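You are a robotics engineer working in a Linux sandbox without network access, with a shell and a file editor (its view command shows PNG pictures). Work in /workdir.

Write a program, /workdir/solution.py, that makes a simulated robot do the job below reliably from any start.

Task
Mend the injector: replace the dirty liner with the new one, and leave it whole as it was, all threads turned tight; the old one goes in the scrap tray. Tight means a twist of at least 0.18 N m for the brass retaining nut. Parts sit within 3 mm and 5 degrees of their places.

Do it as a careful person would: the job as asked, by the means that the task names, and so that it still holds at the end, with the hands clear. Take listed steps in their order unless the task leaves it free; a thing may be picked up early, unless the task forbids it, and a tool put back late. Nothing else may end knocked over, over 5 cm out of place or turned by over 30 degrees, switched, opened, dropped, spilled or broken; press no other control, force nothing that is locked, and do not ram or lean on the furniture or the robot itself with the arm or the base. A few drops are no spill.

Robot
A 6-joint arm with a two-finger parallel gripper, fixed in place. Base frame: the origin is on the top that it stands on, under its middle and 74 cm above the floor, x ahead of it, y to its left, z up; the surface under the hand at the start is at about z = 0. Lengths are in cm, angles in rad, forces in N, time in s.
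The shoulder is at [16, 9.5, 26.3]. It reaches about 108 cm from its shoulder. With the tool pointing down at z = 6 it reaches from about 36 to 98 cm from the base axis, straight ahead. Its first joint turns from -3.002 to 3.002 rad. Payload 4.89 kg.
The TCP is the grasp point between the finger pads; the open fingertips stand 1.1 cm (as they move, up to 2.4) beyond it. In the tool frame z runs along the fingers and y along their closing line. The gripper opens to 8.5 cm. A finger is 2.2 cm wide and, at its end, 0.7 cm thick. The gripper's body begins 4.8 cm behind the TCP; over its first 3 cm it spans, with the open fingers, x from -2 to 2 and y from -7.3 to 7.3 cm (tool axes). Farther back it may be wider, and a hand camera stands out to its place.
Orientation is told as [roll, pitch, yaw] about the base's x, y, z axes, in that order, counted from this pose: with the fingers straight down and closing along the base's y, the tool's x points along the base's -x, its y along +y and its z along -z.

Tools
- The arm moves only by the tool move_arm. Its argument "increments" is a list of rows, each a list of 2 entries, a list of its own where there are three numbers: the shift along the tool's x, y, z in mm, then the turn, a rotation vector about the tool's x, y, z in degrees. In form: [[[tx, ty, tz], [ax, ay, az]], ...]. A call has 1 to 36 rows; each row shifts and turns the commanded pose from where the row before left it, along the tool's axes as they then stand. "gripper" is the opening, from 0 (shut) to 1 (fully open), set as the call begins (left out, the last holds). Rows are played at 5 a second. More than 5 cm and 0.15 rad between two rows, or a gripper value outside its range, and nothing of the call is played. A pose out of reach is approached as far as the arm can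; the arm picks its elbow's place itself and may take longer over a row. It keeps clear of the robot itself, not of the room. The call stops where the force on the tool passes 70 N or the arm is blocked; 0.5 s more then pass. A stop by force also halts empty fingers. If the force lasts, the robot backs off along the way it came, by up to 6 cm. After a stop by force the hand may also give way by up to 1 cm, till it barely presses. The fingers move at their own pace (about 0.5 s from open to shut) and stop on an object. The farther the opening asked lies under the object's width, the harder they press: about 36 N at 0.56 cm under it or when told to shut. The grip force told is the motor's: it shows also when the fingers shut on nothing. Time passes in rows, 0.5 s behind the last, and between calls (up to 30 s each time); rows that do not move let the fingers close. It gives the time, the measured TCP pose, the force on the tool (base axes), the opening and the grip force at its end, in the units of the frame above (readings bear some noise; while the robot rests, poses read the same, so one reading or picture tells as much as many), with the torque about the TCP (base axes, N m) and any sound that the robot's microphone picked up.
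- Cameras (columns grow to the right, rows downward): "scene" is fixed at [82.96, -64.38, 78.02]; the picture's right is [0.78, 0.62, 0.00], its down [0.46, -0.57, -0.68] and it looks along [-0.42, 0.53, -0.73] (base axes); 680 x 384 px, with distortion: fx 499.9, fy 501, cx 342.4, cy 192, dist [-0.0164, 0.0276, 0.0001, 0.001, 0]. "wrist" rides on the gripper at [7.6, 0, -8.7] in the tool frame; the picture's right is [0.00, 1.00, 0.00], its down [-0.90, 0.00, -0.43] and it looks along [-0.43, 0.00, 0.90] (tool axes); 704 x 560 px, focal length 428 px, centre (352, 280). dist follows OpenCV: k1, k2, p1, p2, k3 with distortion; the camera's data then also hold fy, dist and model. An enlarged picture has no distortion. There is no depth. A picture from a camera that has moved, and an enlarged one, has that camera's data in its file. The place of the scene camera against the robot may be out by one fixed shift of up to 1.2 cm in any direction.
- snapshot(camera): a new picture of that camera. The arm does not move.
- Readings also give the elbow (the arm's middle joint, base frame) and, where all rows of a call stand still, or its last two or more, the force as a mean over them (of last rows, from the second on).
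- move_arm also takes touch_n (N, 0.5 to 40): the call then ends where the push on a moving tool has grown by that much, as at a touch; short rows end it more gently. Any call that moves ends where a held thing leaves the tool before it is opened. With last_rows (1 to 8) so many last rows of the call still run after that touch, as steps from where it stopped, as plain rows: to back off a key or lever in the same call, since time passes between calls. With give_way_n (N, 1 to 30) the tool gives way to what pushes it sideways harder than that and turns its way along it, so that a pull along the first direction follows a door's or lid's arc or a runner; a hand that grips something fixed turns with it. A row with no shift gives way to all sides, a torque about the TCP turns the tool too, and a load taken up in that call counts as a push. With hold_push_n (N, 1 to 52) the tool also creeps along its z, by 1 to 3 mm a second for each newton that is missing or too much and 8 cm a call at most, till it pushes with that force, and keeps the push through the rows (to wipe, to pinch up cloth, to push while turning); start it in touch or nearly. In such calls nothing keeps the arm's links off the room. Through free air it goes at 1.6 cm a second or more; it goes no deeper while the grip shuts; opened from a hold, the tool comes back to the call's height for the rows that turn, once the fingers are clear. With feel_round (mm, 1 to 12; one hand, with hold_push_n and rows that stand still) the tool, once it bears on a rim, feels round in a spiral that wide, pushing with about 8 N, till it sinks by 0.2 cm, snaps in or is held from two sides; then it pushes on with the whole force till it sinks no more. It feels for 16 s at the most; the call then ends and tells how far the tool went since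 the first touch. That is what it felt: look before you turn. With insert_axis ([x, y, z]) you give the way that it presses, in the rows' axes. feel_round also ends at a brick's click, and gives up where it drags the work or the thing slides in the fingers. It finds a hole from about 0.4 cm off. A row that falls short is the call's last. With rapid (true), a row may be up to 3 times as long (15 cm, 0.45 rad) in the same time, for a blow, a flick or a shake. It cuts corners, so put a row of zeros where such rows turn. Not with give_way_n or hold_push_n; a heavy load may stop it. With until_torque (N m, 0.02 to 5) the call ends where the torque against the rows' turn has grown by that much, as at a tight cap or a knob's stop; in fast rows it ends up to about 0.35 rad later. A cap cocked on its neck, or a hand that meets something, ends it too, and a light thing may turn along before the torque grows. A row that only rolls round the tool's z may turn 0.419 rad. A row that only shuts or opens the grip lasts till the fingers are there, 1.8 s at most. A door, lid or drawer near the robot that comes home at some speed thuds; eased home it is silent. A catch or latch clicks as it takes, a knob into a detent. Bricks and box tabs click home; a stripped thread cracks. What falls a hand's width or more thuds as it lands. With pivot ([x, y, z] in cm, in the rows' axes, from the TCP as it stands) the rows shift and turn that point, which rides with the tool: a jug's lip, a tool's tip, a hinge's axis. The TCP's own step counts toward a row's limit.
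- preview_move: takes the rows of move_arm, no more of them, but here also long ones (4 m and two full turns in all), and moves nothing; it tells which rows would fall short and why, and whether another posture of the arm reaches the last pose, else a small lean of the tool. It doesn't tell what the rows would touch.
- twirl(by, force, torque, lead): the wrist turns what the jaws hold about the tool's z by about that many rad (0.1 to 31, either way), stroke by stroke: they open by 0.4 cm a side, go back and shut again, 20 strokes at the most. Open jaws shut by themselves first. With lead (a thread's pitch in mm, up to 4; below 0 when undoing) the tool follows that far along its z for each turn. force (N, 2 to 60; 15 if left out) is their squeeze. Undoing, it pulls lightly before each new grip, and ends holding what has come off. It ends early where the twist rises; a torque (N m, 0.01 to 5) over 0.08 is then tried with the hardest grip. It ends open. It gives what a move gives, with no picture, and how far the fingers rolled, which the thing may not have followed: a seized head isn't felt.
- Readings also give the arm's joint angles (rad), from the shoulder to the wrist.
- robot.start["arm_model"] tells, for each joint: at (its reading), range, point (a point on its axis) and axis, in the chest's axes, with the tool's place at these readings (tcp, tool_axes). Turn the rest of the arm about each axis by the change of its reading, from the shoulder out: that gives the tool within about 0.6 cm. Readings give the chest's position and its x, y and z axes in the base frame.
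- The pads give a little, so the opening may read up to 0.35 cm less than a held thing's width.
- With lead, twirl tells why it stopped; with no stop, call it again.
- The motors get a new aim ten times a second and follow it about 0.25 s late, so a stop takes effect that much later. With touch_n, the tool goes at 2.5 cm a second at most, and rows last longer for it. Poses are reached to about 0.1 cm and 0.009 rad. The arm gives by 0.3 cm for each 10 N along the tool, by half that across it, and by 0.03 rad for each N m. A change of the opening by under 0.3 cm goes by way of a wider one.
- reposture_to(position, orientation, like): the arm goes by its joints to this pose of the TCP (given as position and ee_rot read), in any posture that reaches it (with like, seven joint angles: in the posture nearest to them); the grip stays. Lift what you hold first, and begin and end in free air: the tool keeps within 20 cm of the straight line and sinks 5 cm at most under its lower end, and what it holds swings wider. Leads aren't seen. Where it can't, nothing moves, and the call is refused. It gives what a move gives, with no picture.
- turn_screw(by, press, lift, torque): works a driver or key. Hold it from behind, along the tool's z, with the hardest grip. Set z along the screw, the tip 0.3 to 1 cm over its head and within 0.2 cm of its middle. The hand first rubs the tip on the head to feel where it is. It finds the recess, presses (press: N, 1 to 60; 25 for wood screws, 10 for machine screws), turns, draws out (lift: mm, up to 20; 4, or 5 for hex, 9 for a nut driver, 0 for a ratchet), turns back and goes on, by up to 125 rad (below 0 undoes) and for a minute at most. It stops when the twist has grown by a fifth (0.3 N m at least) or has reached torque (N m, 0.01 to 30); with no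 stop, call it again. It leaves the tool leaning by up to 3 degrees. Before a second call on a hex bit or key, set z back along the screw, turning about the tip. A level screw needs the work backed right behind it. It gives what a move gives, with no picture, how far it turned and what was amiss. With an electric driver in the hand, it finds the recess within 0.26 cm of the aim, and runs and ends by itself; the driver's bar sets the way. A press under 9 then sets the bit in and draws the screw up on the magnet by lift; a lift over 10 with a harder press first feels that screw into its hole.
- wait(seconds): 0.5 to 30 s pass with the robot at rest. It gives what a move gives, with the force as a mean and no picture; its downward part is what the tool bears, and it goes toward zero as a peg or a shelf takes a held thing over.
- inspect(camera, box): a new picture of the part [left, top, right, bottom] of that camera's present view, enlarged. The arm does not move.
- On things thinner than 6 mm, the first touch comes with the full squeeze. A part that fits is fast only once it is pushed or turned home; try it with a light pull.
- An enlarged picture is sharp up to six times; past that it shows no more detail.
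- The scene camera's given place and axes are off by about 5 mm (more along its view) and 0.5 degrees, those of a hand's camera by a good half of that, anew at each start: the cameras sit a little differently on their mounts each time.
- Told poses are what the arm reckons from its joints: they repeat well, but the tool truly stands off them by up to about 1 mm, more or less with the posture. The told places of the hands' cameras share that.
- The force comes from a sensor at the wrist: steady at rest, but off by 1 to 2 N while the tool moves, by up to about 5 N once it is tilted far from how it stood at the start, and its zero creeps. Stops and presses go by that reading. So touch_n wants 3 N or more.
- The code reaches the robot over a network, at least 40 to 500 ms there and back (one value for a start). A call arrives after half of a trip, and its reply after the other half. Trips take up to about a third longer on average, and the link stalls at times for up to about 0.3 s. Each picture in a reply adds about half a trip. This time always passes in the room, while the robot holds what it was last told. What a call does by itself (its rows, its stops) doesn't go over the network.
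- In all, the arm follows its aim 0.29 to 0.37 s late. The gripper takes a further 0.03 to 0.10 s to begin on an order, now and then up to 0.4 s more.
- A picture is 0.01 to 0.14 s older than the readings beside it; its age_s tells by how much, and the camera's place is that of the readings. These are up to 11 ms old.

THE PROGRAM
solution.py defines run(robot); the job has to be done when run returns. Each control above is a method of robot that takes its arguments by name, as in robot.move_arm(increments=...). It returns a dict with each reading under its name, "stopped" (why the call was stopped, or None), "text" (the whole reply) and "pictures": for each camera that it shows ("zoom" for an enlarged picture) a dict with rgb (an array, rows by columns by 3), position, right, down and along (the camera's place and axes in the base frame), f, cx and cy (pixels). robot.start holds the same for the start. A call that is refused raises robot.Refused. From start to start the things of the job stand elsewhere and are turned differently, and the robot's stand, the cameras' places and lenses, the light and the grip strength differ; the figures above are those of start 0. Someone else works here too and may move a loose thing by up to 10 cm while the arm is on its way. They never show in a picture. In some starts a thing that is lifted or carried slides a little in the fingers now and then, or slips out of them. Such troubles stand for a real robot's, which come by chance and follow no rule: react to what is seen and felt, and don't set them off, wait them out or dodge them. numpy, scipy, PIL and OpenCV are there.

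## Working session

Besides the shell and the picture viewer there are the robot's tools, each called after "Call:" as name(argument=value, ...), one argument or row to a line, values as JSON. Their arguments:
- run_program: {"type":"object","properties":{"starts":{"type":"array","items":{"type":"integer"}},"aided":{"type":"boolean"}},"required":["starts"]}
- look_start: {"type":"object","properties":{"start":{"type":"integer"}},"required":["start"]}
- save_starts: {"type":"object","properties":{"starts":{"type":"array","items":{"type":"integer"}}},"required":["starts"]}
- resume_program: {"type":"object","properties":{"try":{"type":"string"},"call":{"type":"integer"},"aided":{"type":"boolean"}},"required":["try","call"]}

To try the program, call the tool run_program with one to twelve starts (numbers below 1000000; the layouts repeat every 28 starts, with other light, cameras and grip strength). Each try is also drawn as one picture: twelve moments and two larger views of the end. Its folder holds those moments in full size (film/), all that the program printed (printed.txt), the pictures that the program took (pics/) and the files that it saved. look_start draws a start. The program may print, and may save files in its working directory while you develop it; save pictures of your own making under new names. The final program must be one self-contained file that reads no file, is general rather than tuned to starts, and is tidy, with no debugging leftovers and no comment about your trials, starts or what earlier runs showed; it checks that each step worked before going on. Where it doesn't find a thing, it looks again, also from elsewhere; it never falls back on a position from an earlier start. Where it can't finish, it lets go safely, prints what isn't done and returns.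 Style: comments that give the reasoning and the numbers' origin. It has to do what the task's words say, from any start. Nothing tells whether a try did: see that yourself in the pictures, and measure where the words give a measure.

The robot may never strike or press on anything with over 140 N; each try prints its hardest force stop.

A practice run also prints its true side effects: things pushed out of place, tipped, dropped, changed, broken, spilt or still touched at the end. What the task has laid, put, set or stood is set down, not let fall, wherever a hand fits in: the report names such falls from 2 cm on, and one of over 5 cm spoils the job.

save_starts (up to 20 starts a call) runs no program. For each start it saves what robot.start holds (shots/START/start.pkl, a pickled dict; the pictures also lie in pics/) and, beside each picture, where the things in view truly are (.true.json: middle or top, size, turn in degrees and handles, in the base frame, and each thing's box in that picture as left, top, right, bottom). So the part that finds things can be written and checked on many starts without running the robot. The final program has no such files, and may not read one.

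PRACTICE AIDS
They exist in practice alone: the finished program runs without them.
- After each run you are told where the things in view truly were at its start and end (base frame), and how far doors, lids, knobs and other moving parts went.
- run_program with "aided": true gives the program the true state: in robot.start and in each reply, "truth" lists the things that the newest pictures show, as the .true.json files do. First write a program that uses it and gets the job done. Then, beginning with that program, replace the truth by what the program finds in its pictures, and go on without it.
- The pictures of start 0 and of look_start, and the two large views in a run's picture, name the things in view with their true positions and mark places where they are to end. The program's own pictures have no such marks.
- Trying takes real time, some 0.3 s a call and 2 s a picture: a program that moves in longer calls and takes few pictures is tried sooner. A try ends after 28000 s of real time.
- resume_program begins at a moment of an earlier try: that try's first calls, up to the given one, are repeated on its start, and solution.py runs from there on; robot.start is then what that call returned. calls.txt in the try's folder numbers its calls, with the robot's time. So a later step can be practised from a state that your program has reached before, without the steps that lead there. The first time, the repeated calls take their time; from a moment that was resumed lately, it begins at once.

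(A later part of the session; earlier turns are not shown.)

```bash
cd /workdir && cat src/40_arm.py src/50_bench.py src/60_job.py
```

```text
# --------------------------------------------------------------------- moving

DOWN = np.diag([-1.0, 1.0, -1.0])           # tool axes at orientation [0, 0, 0]
CAMERA = np.array([7.6, 0.0, -8.7])         # the wrist camera, in the tool frame
CAMERA_AXES = np.column_stack([Y, [-0.902, 0, -0.431], [-0.431, 0, 0.902]])
FULL_OPENING = 8.5
WRIST_TURN = 2.8                            # usable part of the last joint's +-3.05 rad
STILL = [[0.0, 0.0, 0.0], [0.0, 0.0, 0.0]]


def hand_axes(yaw, lean=0.0):
    """Tool axes; a lean over 0 brings the wrist towards the yaw and the camera on top."""
    return turned(yaw * UP) @ DOWN @ turned(lean * Y)


def yaw_of(axes):
    return np.arctan2(-axes[0, 1], axes[1, 1])


def bearing(p):
    """The first joint's angle with the upright hand at p.

    By the arm's model that joint stands at x = 6 and the wrist 13.4 cm beside the arm.
    """
    reach = np.hypot(p[0] - 6, p[1])
    return np.arctan2(p[1], p[0] - 6) - np.arcsin(min(13.4 / reach, 1.0))


def fingertips(opening):
    """How far the fingertips stand beyond the TCP: they swing on links of 5.7 cm."""
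    return 2.4 - 0.92 * (5.7 - np.sqrt(5.7 ** 2 - (opening / 2 - 0.5) ** 2))


def path(p0, axes0, p1, axes1, step, turn=0.13):
    """Poses along a straight line; the yaw goes the way round that the last joint allows."""
    yaw0, yaw1 = yaw_of(axes0), yaw_of(axes1)
    swing = (wrap(bearing(p1) - bearing(p0))
             + wrap(yaw1 - bearing(p1)) - wrap(yaw0 - bearing(p0)))
    tilt = Rotation.from_matrix(axes0.T @ turned(-swing * UP) @ axes1).as_rotvec()
    n = int(np.ceil(max(norm(p1 - p0) / step, (abs(swing) + norm(tilt)) / turn, 1)))
    return [(p0 + s * (p1 - p0), turned(s * swing * UP) @ axes0 @ turned(s * tilt))
            for s in np.linspace(0, 1, n + 1)]


def rows_along(poses):
    return [[(10 * a0.T @ (p1 - p0)).tolist(),
             Rotation.from_matrix(a0.T @ a1).as_rotvec(degrees=True).tolist()]
            for (p0, a0), (p1, a1) in zip(poses, poses[1:])]


class Arm:
    """Absolute moves, grips and calibrated pictures on top of the robot's calls."""

    def __init__(self, robot):
        self.robot = robot
        self.mount = np.zeros(6)
        self.width = 0.0        # of the part in the fingers; 0 while they are empty
        self.read(robot.start)
        # Rows count from the commanded pose, which the arm reaches to about 1 mm.
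        self.aim, self.aim_axes = self.p, self.axes

    def read(self, reply):
        self.p = np.array(reply['position'], float)
        self.axes = Rotation.from_euler('xyz', reply['ee_rot']).as_matrix() @ DOWN
        self.force = np.array(reply.get('mean force', reply['contact_force']), float)
        self.twist = reply['wrist_torque'][2]
        self.gap = reply['finger_gap']
        self.wrist = reply['joint angles'][-1]
        self.stopped = reply['stopped']

    def play(self, rows, **options):
        """Runs rows till they end or are stopped."""
        for first in range(0, len(rows), 36):
            self.read(self.robot.move_arm(increments=rows[first:first + 36], **options))
            if self.stopped:
                self.aim, self.aim_axes = self.p, self.axes
                break

    def check_hold(self):
        if self.width and self.gap < max(self.width - 0.45, 0.25):
            self.width = 0.0
            raise Slipped('the part slipped from the fingers')

    def move(self, p, axes=None, step=4.0, touch=None, opening=None):
        """Goes straight to a pose.  With touch (N), tells whether a touch ended the move."""
        axes = self.aim_axes if axes is None else axes
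        start, start_axes = self.aim, self.aim_axes
        options = {} if touch is None else {'touch_n': touch}
        if opening is not None:
            options['gripper'] = opening / FULL_OPENING
        self.aim, self.aim_axes = p, axes
        self.play(rows_along(path(start, start_axes, p, axes, step)), **options)
        if self.stopped and self.width:
            self.pause()        # fingers that have lost their part need time to shut
        self.check_hold()
        if touch and self.aim is not p:
            # After a touch the command lies on the line, as far along as the tool got.
            way = unit(p - start)
            self.aim, self.aim_axes = start + way * (way @ (self.p - start)), axes
            return True
        if self.aim is not p or norm(self.p - p) > 0.6:
            self.aim, self.aim_axes = self.p, self.axes
            raise Trouble(f'the hand did not get to {np.round(p, 1)}')
        return False

    def shift(self, by, **options):
        return self.move(self.aim + by, **options)

    def settle(self, point, target, tries=6):
        """Brings a point of the tool frame over a target, to 0.4 mm if the joints let it."""
        for _ in range(tries):
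            error = at_height(target - self.p - self.axes @ point, 0)
            if norm(error) < 0.04:
                break
            self.shift(0.7 * error)

    def roll(self, angle, advance=0.0, step=0.4, **options):
        """Turns about the tool's z (clockwise from above) and advances along it."""
        n = int(np.ceil(abs(angle) / step))
        self.aim = self.aim + advance * self.aim_axes[:, 2]
        self.aim_axes = self.aim_axes @ turned(angle * UP)
        self.play([[[0.0, 0.0, 10 * advance / n], [0.0, 0.0, np.degrees(angle) / n]]] * n,
                  **options)
        self.check_hold()
        return bool(self.stopped)

    def pause(self):
        self.play([STILL] * 2)

    def open(self, opening):
        self.width = 0.0
        self.play([STILL], gripper=opening / FULL_OPENING)

    def grip(self, width, name):
        """Shuts with the full force; the opening then tells whether it is on the part."""
        before = self.gap
        self.play([STILL] * 2, gripper=0.0)
        shut = self.gap
        if abs(shut - width) > min(0.3, width / 4):
            self.open(before)
            raise Trouble(f'the fingers shut to {shut} cm, not on the {name}')
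        self.width = width

    def ease(self):
        """Gives way to a side load: the arm yields 0.015 cm for each newton across it."""
        side = at_height(self.force, 0)
        if norm(side) > 2.5:
            self.shift(0.015 * side)
        return norm(side) > 2.5

    def reaches(self, poses):
        """Whether the arm can go from where it is through these poses."""
        poses = [(self.aim, self.aim_axes), *poses]
        for step in (6.0, 12.0, 40.0):      # as finely as the 36 rows of a preview allow
            rows = [row for (p0, a0), (p1, a1) in zip(poses, poses[1:])
                    for row in rows_along(path(p0, a0, p1, a1, step, step / 20))]
            if len(rows) <= 36:
                break
        try:
            return 'would fall short' not in self.robot.preview_move(increments=rows)['text']
        except self.robot.Refused:
            return False

    def snapshot(self):
        return View(self.robot.snapshot(camera='wrist')['pictures']['wrist'], self.mount)

    def zoom(self, point, size):
        """An enlarged wrist picture, size cm high at the point; six times at the most."""
        whole = self.robot.start['pictures']['wrist']
        frame = np.array(whole['rgb'].shape[1::-1], float)
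        q = CAMERA_AXES.T @ (self.axes.T @ (point - self.p) - CAMERA)
        half = frame / 2 * np.clip(size * whole['f'] / max(q[2], 1.0) / frame[1], 1 / 6, 1)
        middle = np.clip(frame / 2 + whole['f'] * q[:2] / max(q[2], 1.0), half, frame - half)
        box = [int(v) for v in (*(middle - half), *(middle + half))]
        return View(self.robot.inspect(camera='wrist', box=box)['pictures']['zoom'], self.mount)


# -------------------------------------------------------------- keeping clear

TALL = 27.0     # the leaflet's height, which is assumed for everything not seen to be lower


def hand_boxes(opening):
    """The hand as boxes in the tool frame, each the from and to of x, |y| and z."""
    tip, half = fingertips(opening), opening / 2
    return np.array([
        [[-1.1, 1.1], [half, half + 0.8], [tip - 3.8, tip]],            # pads
        [[-1.1, 1.1], [half, half + 1.5], [tip - 3.8, tip - 1.2]],      # their backs
        [[-1.8, 1.8], [half, half + 3.0], [-4.8, tip - 3.5]],           # links
        [[-2.0, 2.0], [0, 5.5 + 0.42 * half], [-7.8, -4.8]],            # knuckles
        [[-4.0, 4.0], [0, 5.5 + 0.42 * half], [-11.0, -7.8]],           # body
        [[-4.8, 4.8], [0, 4.8], [-30.0, -11.0]],                        # wrist
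        [[3.0, 10.2], [0, 2.5], [-13.5, -7.5]]])                        # camera


def lowest(axes, opening):
    """For each box of the hand, the height of its lowest corner over the TCP."""
    boxes = hand_boxes(opening)
    boxes[:, 1, 0] = -boxes[:, 1, 1]
    return (boxes * axes[2][:, None]).min(2).sum(1)


def post(place, radius, bottom, top):
    """Points on an upright cylinder."""
    levels = np.linspace(bottom, top, int((top - bottom) / 0.7) + 2)
    return at_height(place, 0) + np.vstack([ring(radius, z, int(6 + 8 * radius)) for z in levels])


class Bench:
    """Point clouds of the known things, and a map of where unknown ones stand."""
    CELL = 0.5

    def __init__(self, middle):
        self.cells = grid(at_height(middle, 0), 55.0, self.CELL)
        self.unseen = np.ones(self.cells.shape[:2], bool)
        self.slabs = {}         # middle and yaw of each
        self.clouds = {}        # by name

    def add(self, view):
        self.unseen &= view.sample(view.bare(), self.cells) < 0.7

    def note_slab(self, slab, middle, yaw):
        self.slabs[slab] = middle, yaw
        self.unseen &= slab.outside(self.cells - middle, yaw) > 2.5     # with its shadow
        points = grid(0 * X, 7.0, 0.5).reshape(-1, 3)
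        out = slab.outside(points, 0.0)
        points[:, 2] = np.where(out > -0.4, slab.height, slab.floor)
        parts = [points[out <= 0]]
        if slab is BOARD:
            parts.append(post(0 * X, 1.4, slab.height, SOCKET))
        if slab is STAND:
            parts += [post(foot, 0.7, slab.height, 2.2) for foot in FITTINGS]
            # A hand can't come down under a tube, so each counts as a wall.
            parts += [post(s * foot, 0.2, slab.height, TUBES)
                      for foot in FITTINGS for s in np.linspace(0.3, 1, 6)]
            parts.append(post(0 * X, 2.1, slab.height, COLLAR))
            self.clouds['injector'] = post(middle, 1.2, COLLAR, SEAT)
        self.clouds[slab.name] = middle + np.vstack(parts) @ turned(-yaw * UP)

    def note_part(self, shape, pose):
        frame = Rotation.align_vectors([pose.axis], [UP])[0].as_matrix()
        body = post(0 * X, shape.solids[0][0], 0, shape.length)
        self.clouds[shape.name] = pose.foot + body @ frame.T

    def support(self, place):
        """The height at which a thing rests at this place."""
        return max([slab.floor for slab, (middle, yaw) in self.slabs.items()
                    if slab.outside(place - middle, yaw) < 0], default=0.0)

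    def tall(self):
        """The cells of unknown things.  Specks and thin lines are grain or shadows."""
        return cv2.morphologyEx(self.unseen.astype(np.uint8), cv2.MORPH_OPEN, np.ones((9, 9))) > 0

    def room(self, free):
        """For each cell, how far the nearest one is that is not free."""
        closed = cv2.morphologyEx(free.astype(np.uint8), cv2.MORPH_CLOSE, np.ones((3, 3)))
        return self.CELL * cv2.distanceTransform(closed, cv2.DIST_L2, 5)

    def obstacles(self, near, without=(), floor=0.0):
        close = np.linalg.norm(self.cells - at_height(near, 0), axis=2) < 40
        columns = self.cells[::4, ::4][(self.tall() & close)[::4, ::4]]
        points = np.vstack([columns + z * UP for z in np.linspace(1, TALL, 8)]
                           + [cloud for name, cloud in self.clouds.items() if name not in without])
        return points[points[:, 2] > floor + 0.05]


def clearance(obstacles, p, axes, opening):
    """The least distance from the hand to the obstacles and, but for the fingers, the top."""
    q = (obstacles - p) @ axes
    q = q[(np.abs(q[:, :2]) < 15).all(1) & (q[:, 2] < 8)]
    q[:, 1] = np.abs(q[:, 1])
    boxes = hand_boxes(opening)[:, None]
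    outside = np.maximum(np.maximum(boxes[..., 0] - q, q - boxes[..., 1]), 0)
    gaps = np.linalg.norm(outside, axis=2)
    return min(gaps.min(initial=5.0), p[2] + lowest(axes, opening)[3:].min())


def link_clearance(obstacles, p, axes):
    """The same for the two wrist joints beside the hand, as balls of 6.5 cm radius.

    By the arm's model they lie 24 cm behind the TCP: one 10 cm aside, the next 12.7 cm on.
    """
    behind = p - 24.2 * axes[:, 2]
    across = heading(bearing(behind) + np.pi / 2)
    first = behind + 10 * unit(np.cross(across, axes[:, 2]))
    balls = np.array([first, first - 12.7 * across])
    nearest = np.linalg.norm(obstacles[:, None] - balls, axis=2).min(initial=30.0)
    return min(nearest, first[2]) - 6.5


# ---------------------------------------------------------- finding the things

HIGH = 32.0         # TCP height that clears the leaflet
GUARD = 10.0        # N: a move among the things ends at such a touch


class Scout:
    """Gets the hand about the bench and keeps track of where the things are."""

    def __init__(self, robot):
        self.robot = robot
        self.arm = Arm(robot)
        self.bench = None
        self.seat = None        # middle of the injector's top face
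        self.top = CAP          # what the injector shows there at present
        self.places = {}        # the loose parts' last known poses
        self.lost = set()       # parts that have left the fingers unbidden since
        self.held = None        # the part in the fingers
        self.grasp = None       # and its pose in the tool frame

    def held_pose(self):
        return self.grasp.carried_by(self.arm.p, self.arm.axes)

    def hang(self, axes):
        """How far the hand, and what it holds, reach below the TCP."""
        depth = -lowest(axes, self.arm.gap).min()
        if self.held:
            ends = [axes @ self.grasp.at(z) for z in (0, self.held.length)]
            aslant = norm((axes @ self.grasp.axis)[:2])
            depth = max(depth, aslant * self.held.width / 2 - min(end[2] for end in ends))
        return depth

    def over_all(self, axes):
        """The TCP height at which hand and load pass over the injector and all lower things."""
        stack = HEAD.length + NUT.length if self.lost else self.top.length
        return SEAT + stack + 1.2 + self.hang(axes)

    def route(self, p, axes):
        """Poses that lead up, across above everything on the way, and down.

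        Near its own base the arm has few turns of the wrist to spare, so the second
        choice is to make the turn above the injector.
        """
        arm = self.arm
        if apart(arm.aim, p) < 0.5 and np.trace(arm.aim_axes.T @ axes) > 2.99:
            return [(p, axes)] if arm.reaches([(p, axes)]) else None
        obstacles = self.bench.obstacles(p, without=self.bench.clouds)
        for via in ([], [(self.seat, arm.aim_axes), (self.seat, axes)]):
            stops = [(arm.aim, arm.aim_axes), *via, (p, axes)]
            way = [pose for a, b in zip(stops, stops[1:]) for pose in path(*a, *b, 4.0, 0.4)]
            level = max(max(self.over_all(a) for _, a in way), min(arm.aim[2], p[2]))
            while level < HIGH and min(clearance(obstacles, at_height(q, level), a, arm.gap)
                                       for q, a in way[1:-1] or way) < 1.0:
                level += 3
            first = 0 if arm.aim[2] < level - 0.2 else 1
            last = None if p[2] < level - 0.2 else -1
            poses = [(at_height(q, level), a) for q, a in stops[first:last]] + [(p, axes)]
            if arm.reaches(poses):
                return poses
        return None

    def travel(self, p, axes, opening=None):
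        """Follows a route; among the things the hand goes down slowly and with a guard."""
        arm, poses = self.arm, self.route(p, axes)
        if poses is None:
            raise NoWay(f'{np.round(p, 1)} is out of reach')
        for pose in poses[:-1]:
            arm.move(*pose)
        clear = self.over_all(axes)
        if p[2] > clear - 0.3:
            arm.move(p, axes, opening=opening)
            return
        if arm.aim[2] > clear + 0.5:
            arm.move(at_height(p, clear), axes)
        if arm.move(p, axes, opening=opening, touch=GUARD):
            raise Trouble('the hand met something on its way down')

    def choose(self, options, opening, without=(), floor=0.0, least=0.2):
        """Of some (cost, TCP, axes, ...), the one in reach with most room for the least cost."""
        obstacles = self.bench.obstacles(options[0][1] if options else self.seat, without, floor)
        rated = []
        for option in options:
            cost, p, axes = option[:3]
            room, turn = clearance(obstacles, p, axes, opening), wrap(yaw_of(axes) - bearing(p))
            if room >= least and abs(turn) < WRIST_TURN - 0.1:
                links = np.clip(link_clearance(obstacles, p, axes), -8, 3)
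                rated.append((min(room, 2.5) + 0.4 * links - 0.1 * abs(turn + self.arm.wrist) - cost,
                              option))
        for _, option in sorted(rated, key=lambda entry: -entry[0])[:25]:
            if self.route(*option[1:3]):
                return option[1:]
        raise NoWay('there is no clear way for the hand')

    def yaws(self, p, n=12):
        """The present turn of the wrist first, then others all round."""
        return bearing(p) - self.arm.wrist + np.arange(n) * 2 * np.pi / n

    def go_above(self, place, aside=0.0, yaw=None):
        """Brings the camera to a safe height, where the fingers don't hide the place."""
        options = [(0.1 * ahead + (0 if yaw is None else abs(wrap(a - yaw))),
                    at_height(place - ahead * heading(a) + aside * heading(a + np.pi / 2), HIGH),
                    hand_axes(a)) for a in self.yaws(place) for ahead in (3, 12)]
        self.travel(*self.choose(options, self.arm.gap, least=-1))

    def take_in(self, view, near, sought=None):
        """Enters what a picture shows into the map; tells whether the sought slab is in it."""
        self.bench.add(view)
        seen = []
        for slab in (STAND, BOARD, TRAY):
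            found = spot_slab(view, slab, near, 0.75 if slab is sought else 0.85)
            if found:
                self.bench.note_slab(slab, *found)
                seen.append(slab)
        if STAND in seen and apart(self.seat, self.bench.slabs[STAND][0]) > 1.0:
            self.seat = at_height(self.bench.slabs[STAND][0], SEAT)
        return sought in seen

    def find_slab(self, slab):
        """Looks from above where a slab last was, then from other sides and all round."""
        near = self.bench.slabs.get(slab, [self.seat])[0]
        for attempt, place in enumerate([near] * 3 + list(near + ring(17.0, 0, 6))):
            with suppress(NoWay):
                self.go_above(place, yaw=bearing(place) + 1.5 * (-1) ** attempt if attempt else None)
                if self.take_in(self.arm.snapshot(), place, slab):
                    return self.bench.slabs[slab]
        raise Trouble(f'the {slab.name} is nowhere to be seen')

    def survey(self):
        """Finds the injector, calibrates the wrist camera on it and maps the bench."""
        arm = self.arm
        arm.move(at_height(arm.aim, max(arm.aim[2], HIGH)))
        scene = View(self.robot.snapshot(camera='scene')['pictures']['scene'])
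        lookouts = [55 * heading(a) for a in sorted(
            np.arange(-1.8, 2.0, 0.6), key=lambda a: abs(a - np.arctan2(arm.p[1], arm.p[0])))]
        for place in [self.seat, spot_injector(scene)] + lookouts:
            if place is None:
                continue
            axes = hand_axes(bearing(place) + np.pi / 2)
            if apart(arm.aim, place) > 40:      # round the robot's own base, not over it
                arm.move(at_height(50 * unit(at_height(arm.aim + place, 0)), HIGH), axes)
            arm.move(at_height(place, HIGH), axes)
            first = arm.snapshot()
            self.seat = spot_injector(first)
            if self.seat is not None:
                break
        else:
            raise Trouble('the injector is nowhere to be seen')
        self.calibrate()
        first.remount(arm.mount)
        self.bench = Bench(self.seat)
        self.bench.add(scene)
        self.take_in(first, self.seat)
        self.take_in(arm.snapshot(), self.seat, STAND)
        for slab in (STAND, BOARD, TRAY):
            if slab not in self.bench.slabs:
                self.find_slab(slab)
        self.note_spare()

    def calibrate(self):
        """Finds the camera's mounting error (some 3 mm) from views of the cap.

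        Opposite turns of the wrist show where the tool's axis runs in the picture; the
        other heights and shifts separate the camera's place from its direction.
        """
        arm, views, marks = self.arm, [], []
        for turn, z, ahead, aside in ((1, 24, 0, 5), (1, 16.5, 0, 0), (0, 16.5, 4, -2),
                                      (-1, 16.5, 0, 0), (-1, 22, -3, -5), (-1, HIGH, 0, 0)):
            axes = hand_axes(bearing(self.seat) + turn * np.pi / 2)
            arm.move(at_height(self.seat, z) + axes @ np.array([ahead, aside, 0]), axes)
            views.append(arm.zoom(self.seat + CAP.mark * UP, 4.5))
            marks.append(patch(CAP, views[-1], self.seat + CAP.mark * UP))
            if marks[-1] is None:
                raise Trouble('lost sight of the green cap')
            self.seat = at_height(marks[-1], SEAT)
        # The green patches give it to 0.3 mm, and from there the cap's edges to 0.1 mm.
        _, seat, rough_miss = mounting(views, marks, 0.03)
        marks = [fit(CAP, [view], Pose(seat, UP), shifts(0.06, X, Y, UP)).at(CAP.mark)
                 for view in views]
        mount, seat, miss = mounting(views, marks, 0.01)
        if max(rough_miss, miss) > 6:
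            raise Trouble('the views of the cap disagree')
        arm.mount, self.seat = mount, seat

    def look_closely(self, shape, foot, axes, opening=None):
        """Looks at an upright part from just above it, past whatever the hand holds."""
        p = at_height(foot, foot[2] + shape.length + 2.0 + self.hang(axes))
        if self.held:
            p -= at_height(axes @ self.grasp.foot + 2.5 * unit(at_height(axes @ CAMERA, 0)), 0)
        self.travel(p, axes, opening)
        return standing(shape, self.arm.zoom(foot + shape.mark * UP, 5.5), foot)

    def locate_stand(self, axes, opening=None):
        """Measures where the injector is now; the stand is loose and may have been moved."""
        for _ in range(4):
            pose = self.look_closely(self.top, self.seat, axes, opening)
            if pose is None:
                self.seat = at_height(self.find_slab(STAND)[0], SEAT)
                continue
            moved, self.seat = apart(pose.foot, self.seat), pose.foot
            if moved < 0.8:
                return
        raise Trouble('the injector does not look as it should')

    def note_spare(self):
        """The new liner is to be expected within 0.6 cm of its board's middle."""
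        self.remember(LINER, Pose(at_height(self.bench.slabs[BOARD][0], LINER_SPARE), UP))

    def remember(self, shape, pose):
        self.places[shape] = pose
        self.bench.note_part(shape, pose)
        self.lost.discard(shape)
        return pose

    def locate(self, shape):
        """Where a loose part is now.  One that stood is first looked for where it stood."""
        for attempt in range(3):
            pose = self.places[shape]
            if shape not in self.lost and pose.axis[2] > 0.99:
                options = [(0, pose.at(shape.hold), hand_axes(a)) for a in self.yaws(pose.foot)]
                try:
                    _, axes = self.choose(options, shape.opening, [shape.name, 'injector'],
                                          pose.foot[2], least=0.05)
                except NoWay:
                    return self.remember(shape, self.search(shape, pose.foot))
                seen = self.look_closely(SPARE if shape is LINER else shape, pose.foot, axes,
                                         shape.opening)
                if seen:
                    return self.remember(shape, seen)
                if shape is LINER and attempt == 0:
                    self.find_slab(BOARD)
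                    self.note_spare()
                    continue
            pose = self.remember(shape, self.search(shape, pose.at(shape.mark)))
            if pose.axis[2] <= 0.99 or self.on_injector(pose):
                return pose
        return pose

    def on_injector(self, pose):
        return pose.axis[2] > 0.8 and apart(pose.foot, self.seat) < 1.2 and pose.foot[2] > 2.0

    def search(self, shape, near):
        """Finds a part wherever it is: right at a place, then from high up and all round."""
        self.bench.clouds.pop(shape.name, None)
        near, tried = at_height(near, SEAT + 1 if apart(near, self.seat) < 2 else 2.0), []
        pose = self.examine(shape, near)
        for attempt, place in enumerate([near] * 2 + list(near + ring(20.0, 0, 6)) + [near]):
            if pose:
                return pose
            with suppress(NoWay):
                views = []
                for aside in (-5, 5):
                    yaw = bearing(place) + 1.5 * (-1) ** attempt
                    self.go_above(place, aside, yaw_of(self.arm.axes) if views else yaw)
                    views.append(self.arm.zoom(place, 32.0))
                self.take_in(self.arm.snapshot(), place)
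                for spot in self.sightings(shape, views, near):
                    if not pose and sum(norm(spot - other) < 1.5 for other in tried) < 2:
                        tried.append(spot)
                        pose = self.examine(shape, spot)
        if pose is None:
            raise Trouble(f'the {shape.name} is nowhere to be seen')
        return pose

    def sightings(self, shape, views, near):
        """The three nearest places at which two views show a part's colour.

        The leaflet has pictures of all the parts, and the tubes are as brown as the old liner.
        """
        tall, stand = self.bench.cells[self.bench.tall()], self.bench.clouds[STAND.name]
        spots = [spot for spot in candidates(shape, *views)
                 if distance(tall, at_height(spot, 0)) > 0.5
                 and (shape is not OLD_LINER or distance(stand[stand[:, 2] > 3], spot) > 0.9)]
        return sorted(spots, key=lambda spot: apart(spot, near))[:3]

    def examine(self, shape, place):
        """The full pose of a part near a place, from enlarged pictures of up to four sides.

        In two views a right fit scores from 0.4 up, mostly over 0.5; a wrong one up to 0.44.
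        """
        views, yaws, best = [], [], Pose(place, UP)
        with suppress(NoWay):
            while len(views) < 4 and best.score < 0.47:
                options = [(0.15 * z, at_height(place - 2.5 * heading(a), z), hand_axes(a))
                           for a in self.yaws(place) for z in (max(17, place[2] + 8), 24, HIGH)
                           if all(1.0 < abs(wrap(a - other)) for other in yaws)
                           and not (yaws and abs(wrap(a - yaws[-1])) > 2.4)]
                self.travel(*self.choose(options, self.arm.gap, least=1.5))
                yaws.append(yaw_of(self.arm.axes))
                views.append(self.arm.zoom(place, max(2.2 * shape.length, 12.0)))
                spots = self.sightings(shape, views[-2:], place) if len(views) > 1 else []
                for pose in (pose for spot in spots for pose in all_poses(shape, views[-2:], spot)):
                    # Only the stand can hold a part up in the air.
                    low = min(pose.foot[2], pose.at(shape.length)[2])
                    if (pose.score > best.score and low > -0.4
                            and (low < 3 or apart(pose.foot, self.seat) < 4)):
                        best, place = pose, pose.at(shape.length / 2)
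        if best.score < shape.sure_fallen:
            return None
        floor = self.bench.support(best.foot)
        if best.axis[2] > 0.98 and abs(best.foot[2] - floor) < 0.5:
            return Pose(at_height(best.foot, floor), UP)
        return best
```

```bash
cd /workdir && head -c 29000 src/70_job.py
```

```text
# ---------------------------------------------------------- handling the parts

LEAN_BACK, LEAN_OVER = -0.75, 0.95      # at which the camera, or the wrist, nears the top
LEANS = (-0.75, -0.5, -0.25, 0.0, 0.25, 0.5, 0.7, 0.85)


class Handler(Scout):
    """Picks the parts up however they lie, sets them down and fits them on."""

    def __init__(self, robot):
        super().__init__(robot)
        self.looked = None      # the held part's pose in the tool frame as the camera saw it

    def take(self, shape, pose, p, axes, opening=None):
        """Comes down to a grip from a little above it and shuts the fingers."""
        arm, opening = self.arm, opening or shape.opening
        if apart(arm.aim, p) > 1.5 or np.trace(arm.aim_axes.T @ axes) < 2.99:
            self.travel(p + 4 * UP, axes, opening)
        else:
            arm.move(at_height(p, max(arm.aim[2], p[2] + 1)), axes, opening=opening)
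        if arm.move(p, step=0.5, touch=6):
            if arm.p[2] > p[2] + 0.25:
                raise Trouble(f'the fingers met something beside the {shape.name}')
            arm.shift(0.15 * UP)    # off the surface that the part lies on
        arm.settle(0 * X, p)
        self.grip(shape, pose)
        self.looked = self.see_grasp()

    def grip(self, shape, pose):
        self.arm.grip(shape.width, shape.name)
        self.held, self.grasp = shape, pose.seen_from(self.arm.p, self.arm.axes)
        self.lost.discard(shape)
        # The flat pads have centred the part and squared it to themselves.
        self.grasp.foot[1] = self.grasp.axis[1] = 0
        self.bench.clouds.pop(shape.name, None)
        self.arm.ease()

    def release(self):
        shape, pose = self.held, self.held_pose()
        self.held, self.places[shape] = None, pose
        self.arm.open(shape.opening)
        return pose

    def see_grasp(self, leeway=1, sunk=0.0):
        """The held part's pose in the tool frame as one picture shows it, and its score."""
        arm, shape, pose = self.arm, self.held, self.held_pose()
        pose.foot[2] -= sunk
        _, y, z = arm.axes.T
        view = arm.zoom(pose.at(0.6 * shape.length), 5.0 + 0.2 * shape.length)
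        freedom = (shifts(0.12 * leeway, UP) + shifts(0.08 * leeway, np.cross(y, UP))
                   + shifts(0.02, y) + turns(0.015 * leeway, y))
        return fit(shape, [view], pose, freedom, arm.p + 1.6 * z).seen_from(arm.p, arm.axes)

    def check_grasp(self):
        """Follows a part that has slid between the pads.

        One picture tells depth poorly, so what counts is whether the part's ends have
        moved across the line of sight since the last look.
        """
        before, now = self.looked, self.see_grasp(3)
        for sunk in (1.2, 2.4):     # the pads cover 3 cm of a part at the most
            if now.score < 0.75 * before.score:
                now = max(now, self.see_grasp(3, sunk), key=lambda pose: pose.score)
        if now.score < 0.6 * before.score:
            self.arm.pause()
            self.arm.check_hold()
            return
        moves = [norm(np.cross(now.at(z) - before.at(z), unit(before.at(z) - CAMERA))[1:2])
                 for z in (0, self.held.length)]
        if max(moves) > 0.18:
            change = X + UP     # the pads leave no play across them
            self.grasp = Pose(self.grasp.foot + change * (now.foot - before.foot),
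                              unit(self.grasp.axis + change * (now.axis - before.axis)))
            self.looked = now

    def lean_upright(self):
        """The lean of the hand at which the held part stands upright."""
        return np.arctan2(self.grasp.axis[0], -self.grasp.axis[2])

    def placing(self, point, target, lean):
        """Options that bring a point of the held part to a target, at each yaw."""
        return [(0, target - axes @ self.grasp.at(point), axes)
                for axes in (hand_axes(yaw, lean) for yaw in self.yaws(target))]

    def pull_off(self, clear):
        """Draws the held part straight up till its foot is over a height."""
        for _ in range(4):
            if not self.arm.shift((clear + 0.5 - self.held_pose().foot[2]) * UP, step=0.5, touch=7):
                return
            self.arm.ease()
        raise Trouble(f'the {self.held.name} sticks')

    def grips(self, shape, pose, floor, erect):
        """Options for gripping a part.  One that lies is gripped aslant, to be stood up."""
        tilt = np.arccos(np.clip(pose.axis[2], -1, 1))
        yaws, waists = self.yaws(pose.foot), [shape.waist]
        if 0.15 < tilt < np.pi - 0.15:
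            yaws = np.arctan2(pose.axis[1], pose.axis[0]) + np.array([0, np.pi])
            # A liner may be taken anywhere below its O-ring, to be laid where there is room.
            waists += [3.9, 2.5, 1.0] * (shape.width < 1)
        for yaw, waist, lean in product(yaws, waists, LEANS):
            axes = hand_axes(yaw, lean)
            towards_top = 1 if pose.axis @ heading(yaw) >= 0 or tilt > 3 else -1
            left = lean - towards_top * tilt        # the lean at which it will be upright
            if tilt < 0.9:
                p = pose.at(shape.hold - fingertips(shape.width))
                p[2] = max(p[2] - 1.1 * abs(np.sin(left) * (tilt > 0.15)), floor + 0.12)
                cost = 4 * abs(left)
            elif lean * towards_top >= (0.7 if waist > 6 else -0.5):    # clear of the O-ring
                # The pads' lowest corner goes beside the part's waist, 0.12 cm over the top.
                p = pose.at(waist)
                p[2] = max(p[2] - (0.8 if tilt > 3 else shape.width / 2 + 0.15), floor) + 0.12
                stands = LEAN_BACK <= left <= LEAN_OVER and waist == shape.waist
                cost = abs(left) + 10 * (not stands) if erect else 1.5 * abs(lean)
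            else:
                continue
            tip = axes @ np.array([-1.1 * np.clip(lean / 0.8, -1, 1), 0, fingertips(shape.width)])
            yield cost, p - at_height(tip, lowest(axes, shape.width)[0]), axes

    def pick_up(self, shape, erect=True):
        """Finds a part, grips it however it lies and lifts it clear of what is round it."""
        for _ in range(4):
            pose = self.locate(shape)
            floor = self.bench.support(pose.at(shape.length / 2))
            options = list(self.grips(shape, pose, floor, erect))
            without = [shape.name, 'injector'] if self.on_injector(pose) else [shape.name]
            if pose.axis[2] <= 0.99:
                self.lost.add(shape)    # a lying part may roll at any touch
            for opening in (shape.opening, shape.width + 0.7):
                with suppress(NoWay):
                    p, axes = self.choose(options, opening, without, floor, least=0.05)
                    self.take(shape, pose, p, axes, opening)
                    rise = SOCKET - LINER_SPARE if shape is LINER else 1.0
                    self.pull_off(shape.entry if self.on_injector(pose) else pose.foot[2] + rise)
                    return
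            self.nudge(shape, pose, floor)
        raise Trouble(f'the fingers can not get round the {shape.name}')

    def nudge(self, shape, pose, floor):
        """Pushes a part by 4 cm with the shut fingers, to where it has more room."""
        body, middle = self.bench.clouds[shape.name], pose.at(shape.length / 2)
        obstacles = self.bench.obstacles(middle, [shape.name], floor)
        nearest, options = KDTree(obstacles), []
        for way, lean, turn in product(ring(1.0, 0, 16), (0.0, 0.4), np.arange(4) * np.pi / 2):
            room = [nearest.query(body + s * way)[0].min() for s in range(5)]
            axes = hand_axes(np.arctan2(way[1], way[0]) + turn, lean)
            p = middle + (((body - middle) @ way).min() - 1.4) * way - fingertips(0) * axes[:, 2]
            p[2] = max(floor + 0.15, middle[2] - 0.4) - lowest(axes, 0)[0]
            if min(room) > min(room[0], 0.6) - 0.15 and clearance(obstacles, p + 4 * way, axes, 0):
                options.append((lean - 2 * min(room[-1], 3), p, axes, way))
        p, axes, way = self.choose(options, 0, floor=floor, least=0.05)
        self.lost.add(shape)
        self.travel(p, axes, 0)
        self.arm.shift(4.3 * way, step=0.4, touch=4)
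        self.arm.shift(3 * UP - 0.3 * way, touch=GUARD)

    def free_spots(self):
        """Bare places near the stand, with most room and furthest from tall things first."""
        bench = self.bench
        free = ~bench.unseen
        for slab, (middle, yaw) in bench.slabs.items():
            free &= slab.outside(bench.cells - middle, yaw) > 0
        cells = bench.cells[::3, ::3]
        room, elbow_room = bench.room(free)[::3, ::3], bench.room(~bench.tall())[::3, ::3]
        for pose in (pose for shape, pose in self.places.items() if shape.name in bench.clouds):
            room = np.minimum(room, np.linalg.norm(cells - at_height(pose.foot, 0), axis=2) - 3)
        reach = np.linalg.norm(cells, axis=2)
        cost = (np.linalg.norm(cells - at_height(self.seat, 0), axis=2) - 3 * np.minimum(room, 6)
                - 0.4 * np.minimum(elbow_room, 22) + 0.5 * np.maximum(48 - reach, 0))
        usable = (room > 4) & (reach > 40) & (reach < 85)
        return cells[usable][np.argsort(cost[usable])]

    def find_room(self, height, lean):
        """Takes the held part's middle over a spot that is seen to be bare now."""
        taken = []
        for spot in self.free_spots()[:600:6]:
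            if len(taken) < 4 and all(apart(spot, other) > 6 for other in taken):
                with suppress(NoWay):
                    # A part that is laid gets its top outwards, where the wrist will need room.
                    outwards = unit(at_height(spot - self.seat, 0))
                    options = [(-4 * outwards @ axes @ self.grasp.axis, p, axes) for _, p, axes
                               in self.placing(self.held.length / 2, spot + height * UP, lean)]
                    p, axes = self.choose(options, self.held.opening)
                    upright = hand_axes(yaw_of(axes))   # or the fingers would hide the spot
                    self.travel(at_height(spot, self.over_all(upright)), upright)
                    view = self.arm.snapshot()
                    if view.sample(view.bare(), grid(spot, 2.5, 0.5)).mean() > 0.6:
                        self.travel(at_height(p, self.over_all(axes)), axes)
                        return spot, axes
                    self.take_in(view, spot)
                taken.append(spot)
        raise Trouble(f'there is no room for the {self.held.name}')

    def park(self):
        """Sets the held part down on the bare top: upright if the grip allows, else lying."""
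        arm, shape = self.arm, self.held
        upright = self.lean_upright()
        stands = LEAN_BACK - 0.05 < upright < LEAN_OVER + 0.05 and shape.width > 1
        turn = 0 if stands else -np.copysign(np.pi / 2, upright)
        height = shape.length / 2 if stands else shape.width / 2
        spot, axes = self.find_room(height, upright + turn)
        for above, step, touch in ((1.5, 4.0, 6), (-1.0, 0.2, 4)):
            self.check_grasp()
            axes = hand_axes(yaw_of(axes), self.lean_upright() + turn)
            p = spot + (height + above) * UP - axes @ self.grasp.at(shape.length / 2)
            if arm.move(p, axes, step, touch):
                break
        else:
            raise Trouble(f'the {shape.name} met no work top')
        pose = self.release()
        self.remember(shape, Pose(at_height(pose.foot, 0), UP) if stands else pose)
        arm.shift(-2 * axes[:, 2] + 2 * UP)

    def fetch(self, shape):
        """Gets a part into a grip that is fit for putting it on, by as many steps as it takes."""
        for _ in range(5):
            if not self.held:
                self.pick_up(shape)
            lean, pads = self.lean_upright(), fingertips(shape.width) * UP
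            by_its_top = (pads - self.grasp.foot) @ self.grasp.axis > 6.0
            if abs(lean) < 0.3 or by_its_top and LEAN_BACK - 0.05 < lean < LEAN_OVER + 0.05:
                return
            self.park()
        raise Trouble(f'the {shape.name} can not be stood up')

    def fit_on(self):
        """Lowers the held part along the injector's axis till it rests where it belongs."""
        arm, shape = self.arm, self.held
        options = self.placing(0, at_height(self.seat, shape.home), self.lean_upright())
        _, axes = self.choose(options, shape.opening, without=['injector'])
        # Pads that hold a liner aslant meet the injector first; it slides the last bit alone.
        slack = 0.7 if shape is LINER else 0.25
        # If a try ends on a rim, the next ones go round the aim, a chamfer's width off.
        offsets = np.vstack([np.zeros((2, 3)), ring(0.15, 0, 6), ring(0.3, 0, 10)])
        for attempt, offset in enumerate(offsets):
            if attempt % 6 == 0:
                self.locate_stand(axes)
            self.check_grasp()
            axes = hand_axes(yaw_of(axes), self.lean_upright())
            target = at_height(self.seat + offset, shape.entry + 0.6)
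            if arm.move(target - axes @ self.grasp.foot, axes, touch=GUARD):
                raise Trouble(f'the {shape.name} met something over the injector')
            arm.settle(self.grasp.foot, target)
            for push in (4, 6):
                arm.shift((shape.home - 0.6 - self.held_pose().foot[2]) * UP, step=0.2, touch=push)
                height = self.held_pose().foot[2]
                if height < shape.home + slack:
                    return
                if height > shape.entry - 0.4:
                    break
                arm.settle(self.grasp.foot, target, tries=2)
            self.pull_off(shape.entry + 0.2)
        raise Trouble(f'the {shape.name} does not go on')


# -------------------------------------------------------------------- the job

# N m.  0.18 is asked, a reading may be 0.04 off, and the stand starts to turn at about 0.6.
TWIST_ENOUGH, TWIST_SOUGHT = 0.25, 0.33


class Job(Handler):
    def __init__(self, robot):
        super().__init__(robot)
        self.nut_height = NUT_TIGHT     # of its foot while it is on the thread
        self.nut_at_start = None        # and as the camera saw it before it was undone

    def seated(self, shape):
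        """Whether the nut or the head is still in its place, or has slipped back into it."""
        pose = self.locate(shape) if shape in self.lost else self.places.get(shape)
        return pose is None or self.on_injector(pose) and pose.foot[2] < shape.home + 0.3

    def remove(self, shape, take_off):
        """Parks a part of the injector; one that has fallen well clear can wait where it is."""
        if not self.held:
            if self.seated(shape):
                take_off()
            elif apart(self.places[shape].foot, self.seat) < 3.0:
                self.pick_up(shape)
            else:
                return
        self.park()

    def see_nut(self):
        """The height of the nut on the injector, as a look from just above the cap tells it."""
        self.locate_stand(hand_axes(bearing(self.seat) - WRIST_TURN + 0.1), NUT.opening)
        view = self.arm.zoom(self.seat + 1.5 * UP, 7.0)
        return fit(NUT_ON, [view], Pose(at_height(self.seat, NUT_TIGHT), UP),
                   shifts(0.04, X, Y) + shifts(0.3, UP)).foot[2]

    def grip_nut(self, wrist):
        """Takes the nut on the injector from above, with the last joint at this angle."""
        arm, axes = self.arm, hand_axes(bearing(self.seat) - wrist)
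        # A side load at the end of a stroke means that the stand may have been dragged.
        centred = self.held and norm(arm.force[:2]) < 3.5
        if self.held:
            self.release()
        if not centred:
            self.locate_stand(axes, NUT.opening)
        nut = Pose(at_height(self.seat, self.nut_height), UP)
        if centred:
            arm.move(nut.at(NUT.hold), hand_axes(yaw_of(arm.aim_axes)))
            arm.roll(wrist - arm.wrist)
            arm.settle(0 * X, self.seat, tries=2)
            self.grip(NUT, nut)
        else:
            self.take(NUT, nut, nut.at(NUT.hold), axes)

    def undo_nut(self):
        """Unscrews the nut in strokes of the wrist and lifts it over the head."""
        arm = self.arm
        self.nut_at_start = self.nut_at_start or self.see_nut()
        for _ in range(7):
            self.grip_nut(WRIST_TURN - 0.1)
            if self.nut_height < NUT_FREE:
                # A push of about 3 N steadies the stand.  In the last turn a pull of as
                # much frees the nut as soon as the thread ends.
                arm.shift((0.1 if self.nut_height > NUT_FREE - PITCH else -0.1) * UP)
                self.screw(-WRIST_TURN - arm.wrist, step=0.3, until_torque=0.5)
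            if self.nut_height > NUT_FREE - 0.05:
                if not arm.shift(0.8 * UP, step=0.15, touch=6):
                    break
                self.nut_height = NUT_FREE - 0.05
        else:
            raise Trouble('the nut does not come off')
        self.nut_height = NUT_FREE
        self.looked = self.see_grasp()
        self.pull_off(NUT.entry)

    def remove_nut(self):
        self.remove(NUT, self.undo_nut)

    def screw(self, angle, **options):
        """Turns the nut and follows its thread; tells whether the twist ended the stroke."""
        before = self.arm.wrist
        ended = self.arm.roll(angle, PITCH * angle / (2 * np.pi), **options)
        self.nut_height -= PITCH * (self.arm.wrist - before) / (2 * np.pi)
        self.nut_height = np.clip(self.nut_height, NUT_TIGHT, NUT_FREE)
        return ended

    def lift_head(self):
        """Lifts the head off, with its green cap as tight on it as it was."""
        self.top = HEAD
        options = [(0, self.seat + HEAD.hold * UP, hand_axes(a)) for a in self.yaws(self.seat)]
        _, axes = self.choose(options, HEAD.opening, without=['injector', HEAD.name])
        self.locate_stand(axes, HEAD.opening)
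        self.take(HEAD, Pose(self.seat, UP), self.seat + HEAD.hold * UP, axes)
        self.top = LINED
        self.pull_off(HEAD.entry)

    def remove_head(self):
        self.remove(HEAD, self.lift_head)

    def draw_liner(self):
        """Pulls the dirty liner out with the hand leaning back, so that it can be laid flat."""
        self.top = LINED
        tip = np.array([0.4, 0, fingertips(LINER.width)])
        options = [(0, self.seat + 0.5 * UP - axes @ tip, axes)
                   for axes in (hand_axes(a, -0.35) for a in self.yaws(self.seat))]
        _, axes = self.choose(options, LINER.opening, without=['injector'])
        self.locate_stand(hand_axes(yaw_of(axes)), LINER.opening)
        p = self.seat + 0.5 * UP - axes @ tip
        self.arm.move(p + 4 * UP, axes)
        self.take(OLD_LINER, Pose(at_height(self.seat, LINER_HOME), UP), p, axes)
        self.top = BORE
        self.pull_off(SEAT)

    def scrap_liner(self):
        """Lays the dirty liner in the middle of the tray, as flat as the grip allows."""
        arm = self.arm
        if not self.held:
            if OLD_LINER not in self.places or self.sits(STILL_LINED):
                self.draw_liner()
            elif self.in_tray(self.locate(OLD_LINER)):
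                return
            else:
                self.pick_up(OLD_LINER, erect=False)
        upright = self.lean_upright()
        flat = min(wrap(upright + np.pi / 2), wrap(upright - np.pi / 2),
                   key=lambda lean: abs(lean - 0.4))
        for _ in range(3):
            middle, tray_yaw = self.bench.slabs[TRAY]
            options = []
            for yaw in tray_yaw + np.arange(12) * np.pi / 6:
                for lean in np.clip(flat, LEAN_BACK, LEAN_OVER) * np.array([1, 0.9, 0.8]):
                    axes = hand_axes(yaw, lean)
                    p = at_height(middle - axes @ self.grasp.at(3.9), TRAY.floor + self.hang(axes))
                    options.append((8 * abs(flat - lean) + abs(np.sin(yaw - tray_yaw)), p, axes))
            p, axes = self.choose(options, LINER.opening, floor=TRAY.floor)
            self.travel(at_height(p, self.over_all(axes)), axes)
            if not self.take_in(arm.snapshot(), middle, TRAY):
                self.find_slab(TRAY)
            if apart(middle, self.bench.slabs[TRAY][0]) < 1.0:
                break
        self.travel(p + 1.2 * UP, axes)
        # A liner that meets the floor aslant swings flat between the pads.
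        arm.move(at_height(p, TRAY.floor + 0.1 - lowest(axes, LINER.width)[0]), step=0.2, touch=3)
        laid = self.release()
        arm.shift(-4 * axes[:, 2] + 2 * UP)
        mark = at_height(laid.at(OLD_LINER.mark), TRAY.floor + 0.35)
        view = arm.zoom(mark, 14.0)
        seen = patch(OLD_LINER, view, mark)
        if (seen is None or TRAY.outside(seen - middle, tray_yaw) > -1.0
                or view.sample(view.mask('yellow'), seen + ring(1.0, 0)[None]).mean() < 0.5):
            self.lost.add(OLD_LINER)
            raise Trouble('the dirty liner does not show in the tray')

    def in_tray(self, liner):
        middle, yaw = self.bench.slabs[TRAY]
        return all(TRAY.outside(end - middle, yaw) < 0.3 and end[2] < TRAY.height
                   for end in (liner.foot, liner.at(LINER.length)))

    def sits(self, shows):
        """Whether the injector's top looks as it should with a part in its place."""
        pose = self.look_closely(shows, self.seat, hand_axes(yaw_of(self.arm.aim_axes)))
        # The camera looks aslant, so a part that stands 0.3 cm too high seems 0.2 cm aside.
        return pose is not None and apart(pose.foot, self.seat) < 0.2

    def refit(self, shape, shows):
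        """Puts a liner or the head into place, unless it slipped right into it."""
        if shape in self.lost and self.sits(shows):
            self.lost.discard(shape)
            return
        self.fetch(shape)
        self.fit_on()
        self.release()
        self.lost.add(shape)    # till it is seen to sit
        self.arm.shift(3 * UP)
        if not self.sits(shows):
            raise Trouble(f'the {shape.name} does not sit in its place')
        self.lost.discard(shape)

    def insert_liner(self):
        self.refit(LINER, NEWLY_LINED)
        self.top = LINED

    def refit_head(self):
        self.refit(HEAD, HEAD)
        self.top = HEAD

    def refit_nut(self):
        self.fetch(NUT)
        self.fit_on()
        self.top, self.nut_height = CAP, NUT_FREE

    def draw_up(self, idle):
        """Turns the seated nut on in small steps and gives the greatest twist that it took.

        The pads of a weak grip creep round the nut instead; the twist then has a peak every
        0.52 rad, at each corner of the knurl.
        """
        arm, peak = self.arm, 0.0
        for _ in range(20):
            if peak >= TWIST_SOUGHT or arm.wrist > WRIST_TURN + 0.15:
                break
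            self.screw(0.04)
            peak = max(peak, arm.twist - idle)
        return peak

    def tighten(self):
        """Screws the nut down in strokes, draws it up to the twist and sees that it is down."""
        arm = self.arm
        for _ in range(10):
            if not self.held or arm.wrist > 0:
                self.grip_nut(0.1 - WRIST_TURN)
            idle = arm.twist
            arm.shift(-0.05 * UP)
            # The stop comes 0.35 s late and the twist grows by 1.7 N m a radian, so the
            # stroke that may end the thread goes at 0.4 rad a second.
            step = 0.25 if self.nut_height - PITCH > NUT_TIGHT + 0.05 else 0.08
            if self.screw(WRIST_TURN - arm.wrist, step=step, until_torque=0.1):
                twist = self.draw_up(idle)
                if twist >= TWIST_ENOUGH:
                    break
        else:
            raise Trouble('the nut does not get tight')
        self.release()
        if self.see_nut() > self.nut_at_start + 0.25:
            # A whole turn too high: it has jammed on its thread and has to start anew.
            self.places.pop(NUT)
            self.remove_nut()
            self.refit_nut()
            raise Trouble('the nut jammed before it was down')
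        print(f'The nut is tight at {twist:.2f} N m.')

    def recover(self, trouble):
        """Gets the hand free after a mishap; a part that is safe in the fingers stays there."""
        arm = self.arm
        if self.held:
            shape, pose = self.held, self.held_pose()
            caught = self.on_injector(pose) and pose.foot[2] < shape.entry
            if caught or isinstance(trouble, Slipped):
                self.held, self.places[shape] = None, pose
                self.lost.add(shape)
                arm.open(shape.opening)
        with suppress(Trouble):
            arm.move(at_height(arm.aim, max(arm.aim[2], self.over_all(arm.axes))), touch=GUARD)

    def give_up(self):
        """Sets down what the hand holds and takes the hand out of the way."""
        for _ in range(2):
            try:
                if self.held:
                    self.park()
                self.arm.move(at_height(self.arm.aim, HIGH), touch=GUARD)
                return
            except (Trouble, self.robot.Refused) as trouble:
                self.recover(trouble)

    def work(self):
        steps = [('finding the things', self.survey),
                 ('taking the nut off', self.remove_nut),
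                 ('taking the head off', self.remove_head),
                 ('scrapping the dirty liner', self.scrap_liner),
                 ('putting the new liner in', self.insert_liner),
                 ('putting the head back', self.refit_head),
                 ('putting the nut back', self.refit_nut),
                 ('tightening the nut', self.tighten)]
        for number, (name, step) in enumerate(steps):
            for _ in range(4):
                try:
                    step()
                    break
                except (Trouble, self.robot.Refused) as trouble:
                    print(f'While {name}: {trouble}.')
                    self.recover(trouble)
            else:
                self.give_up()
                print('Not done:', ', '.join(name for name, _ in steps[number:]))
                return
        self.arm.move(at_height(self.arm.aim, 25.0))
        print('The injector is mended.')


def run(robot):
    Job(robot).work()
```

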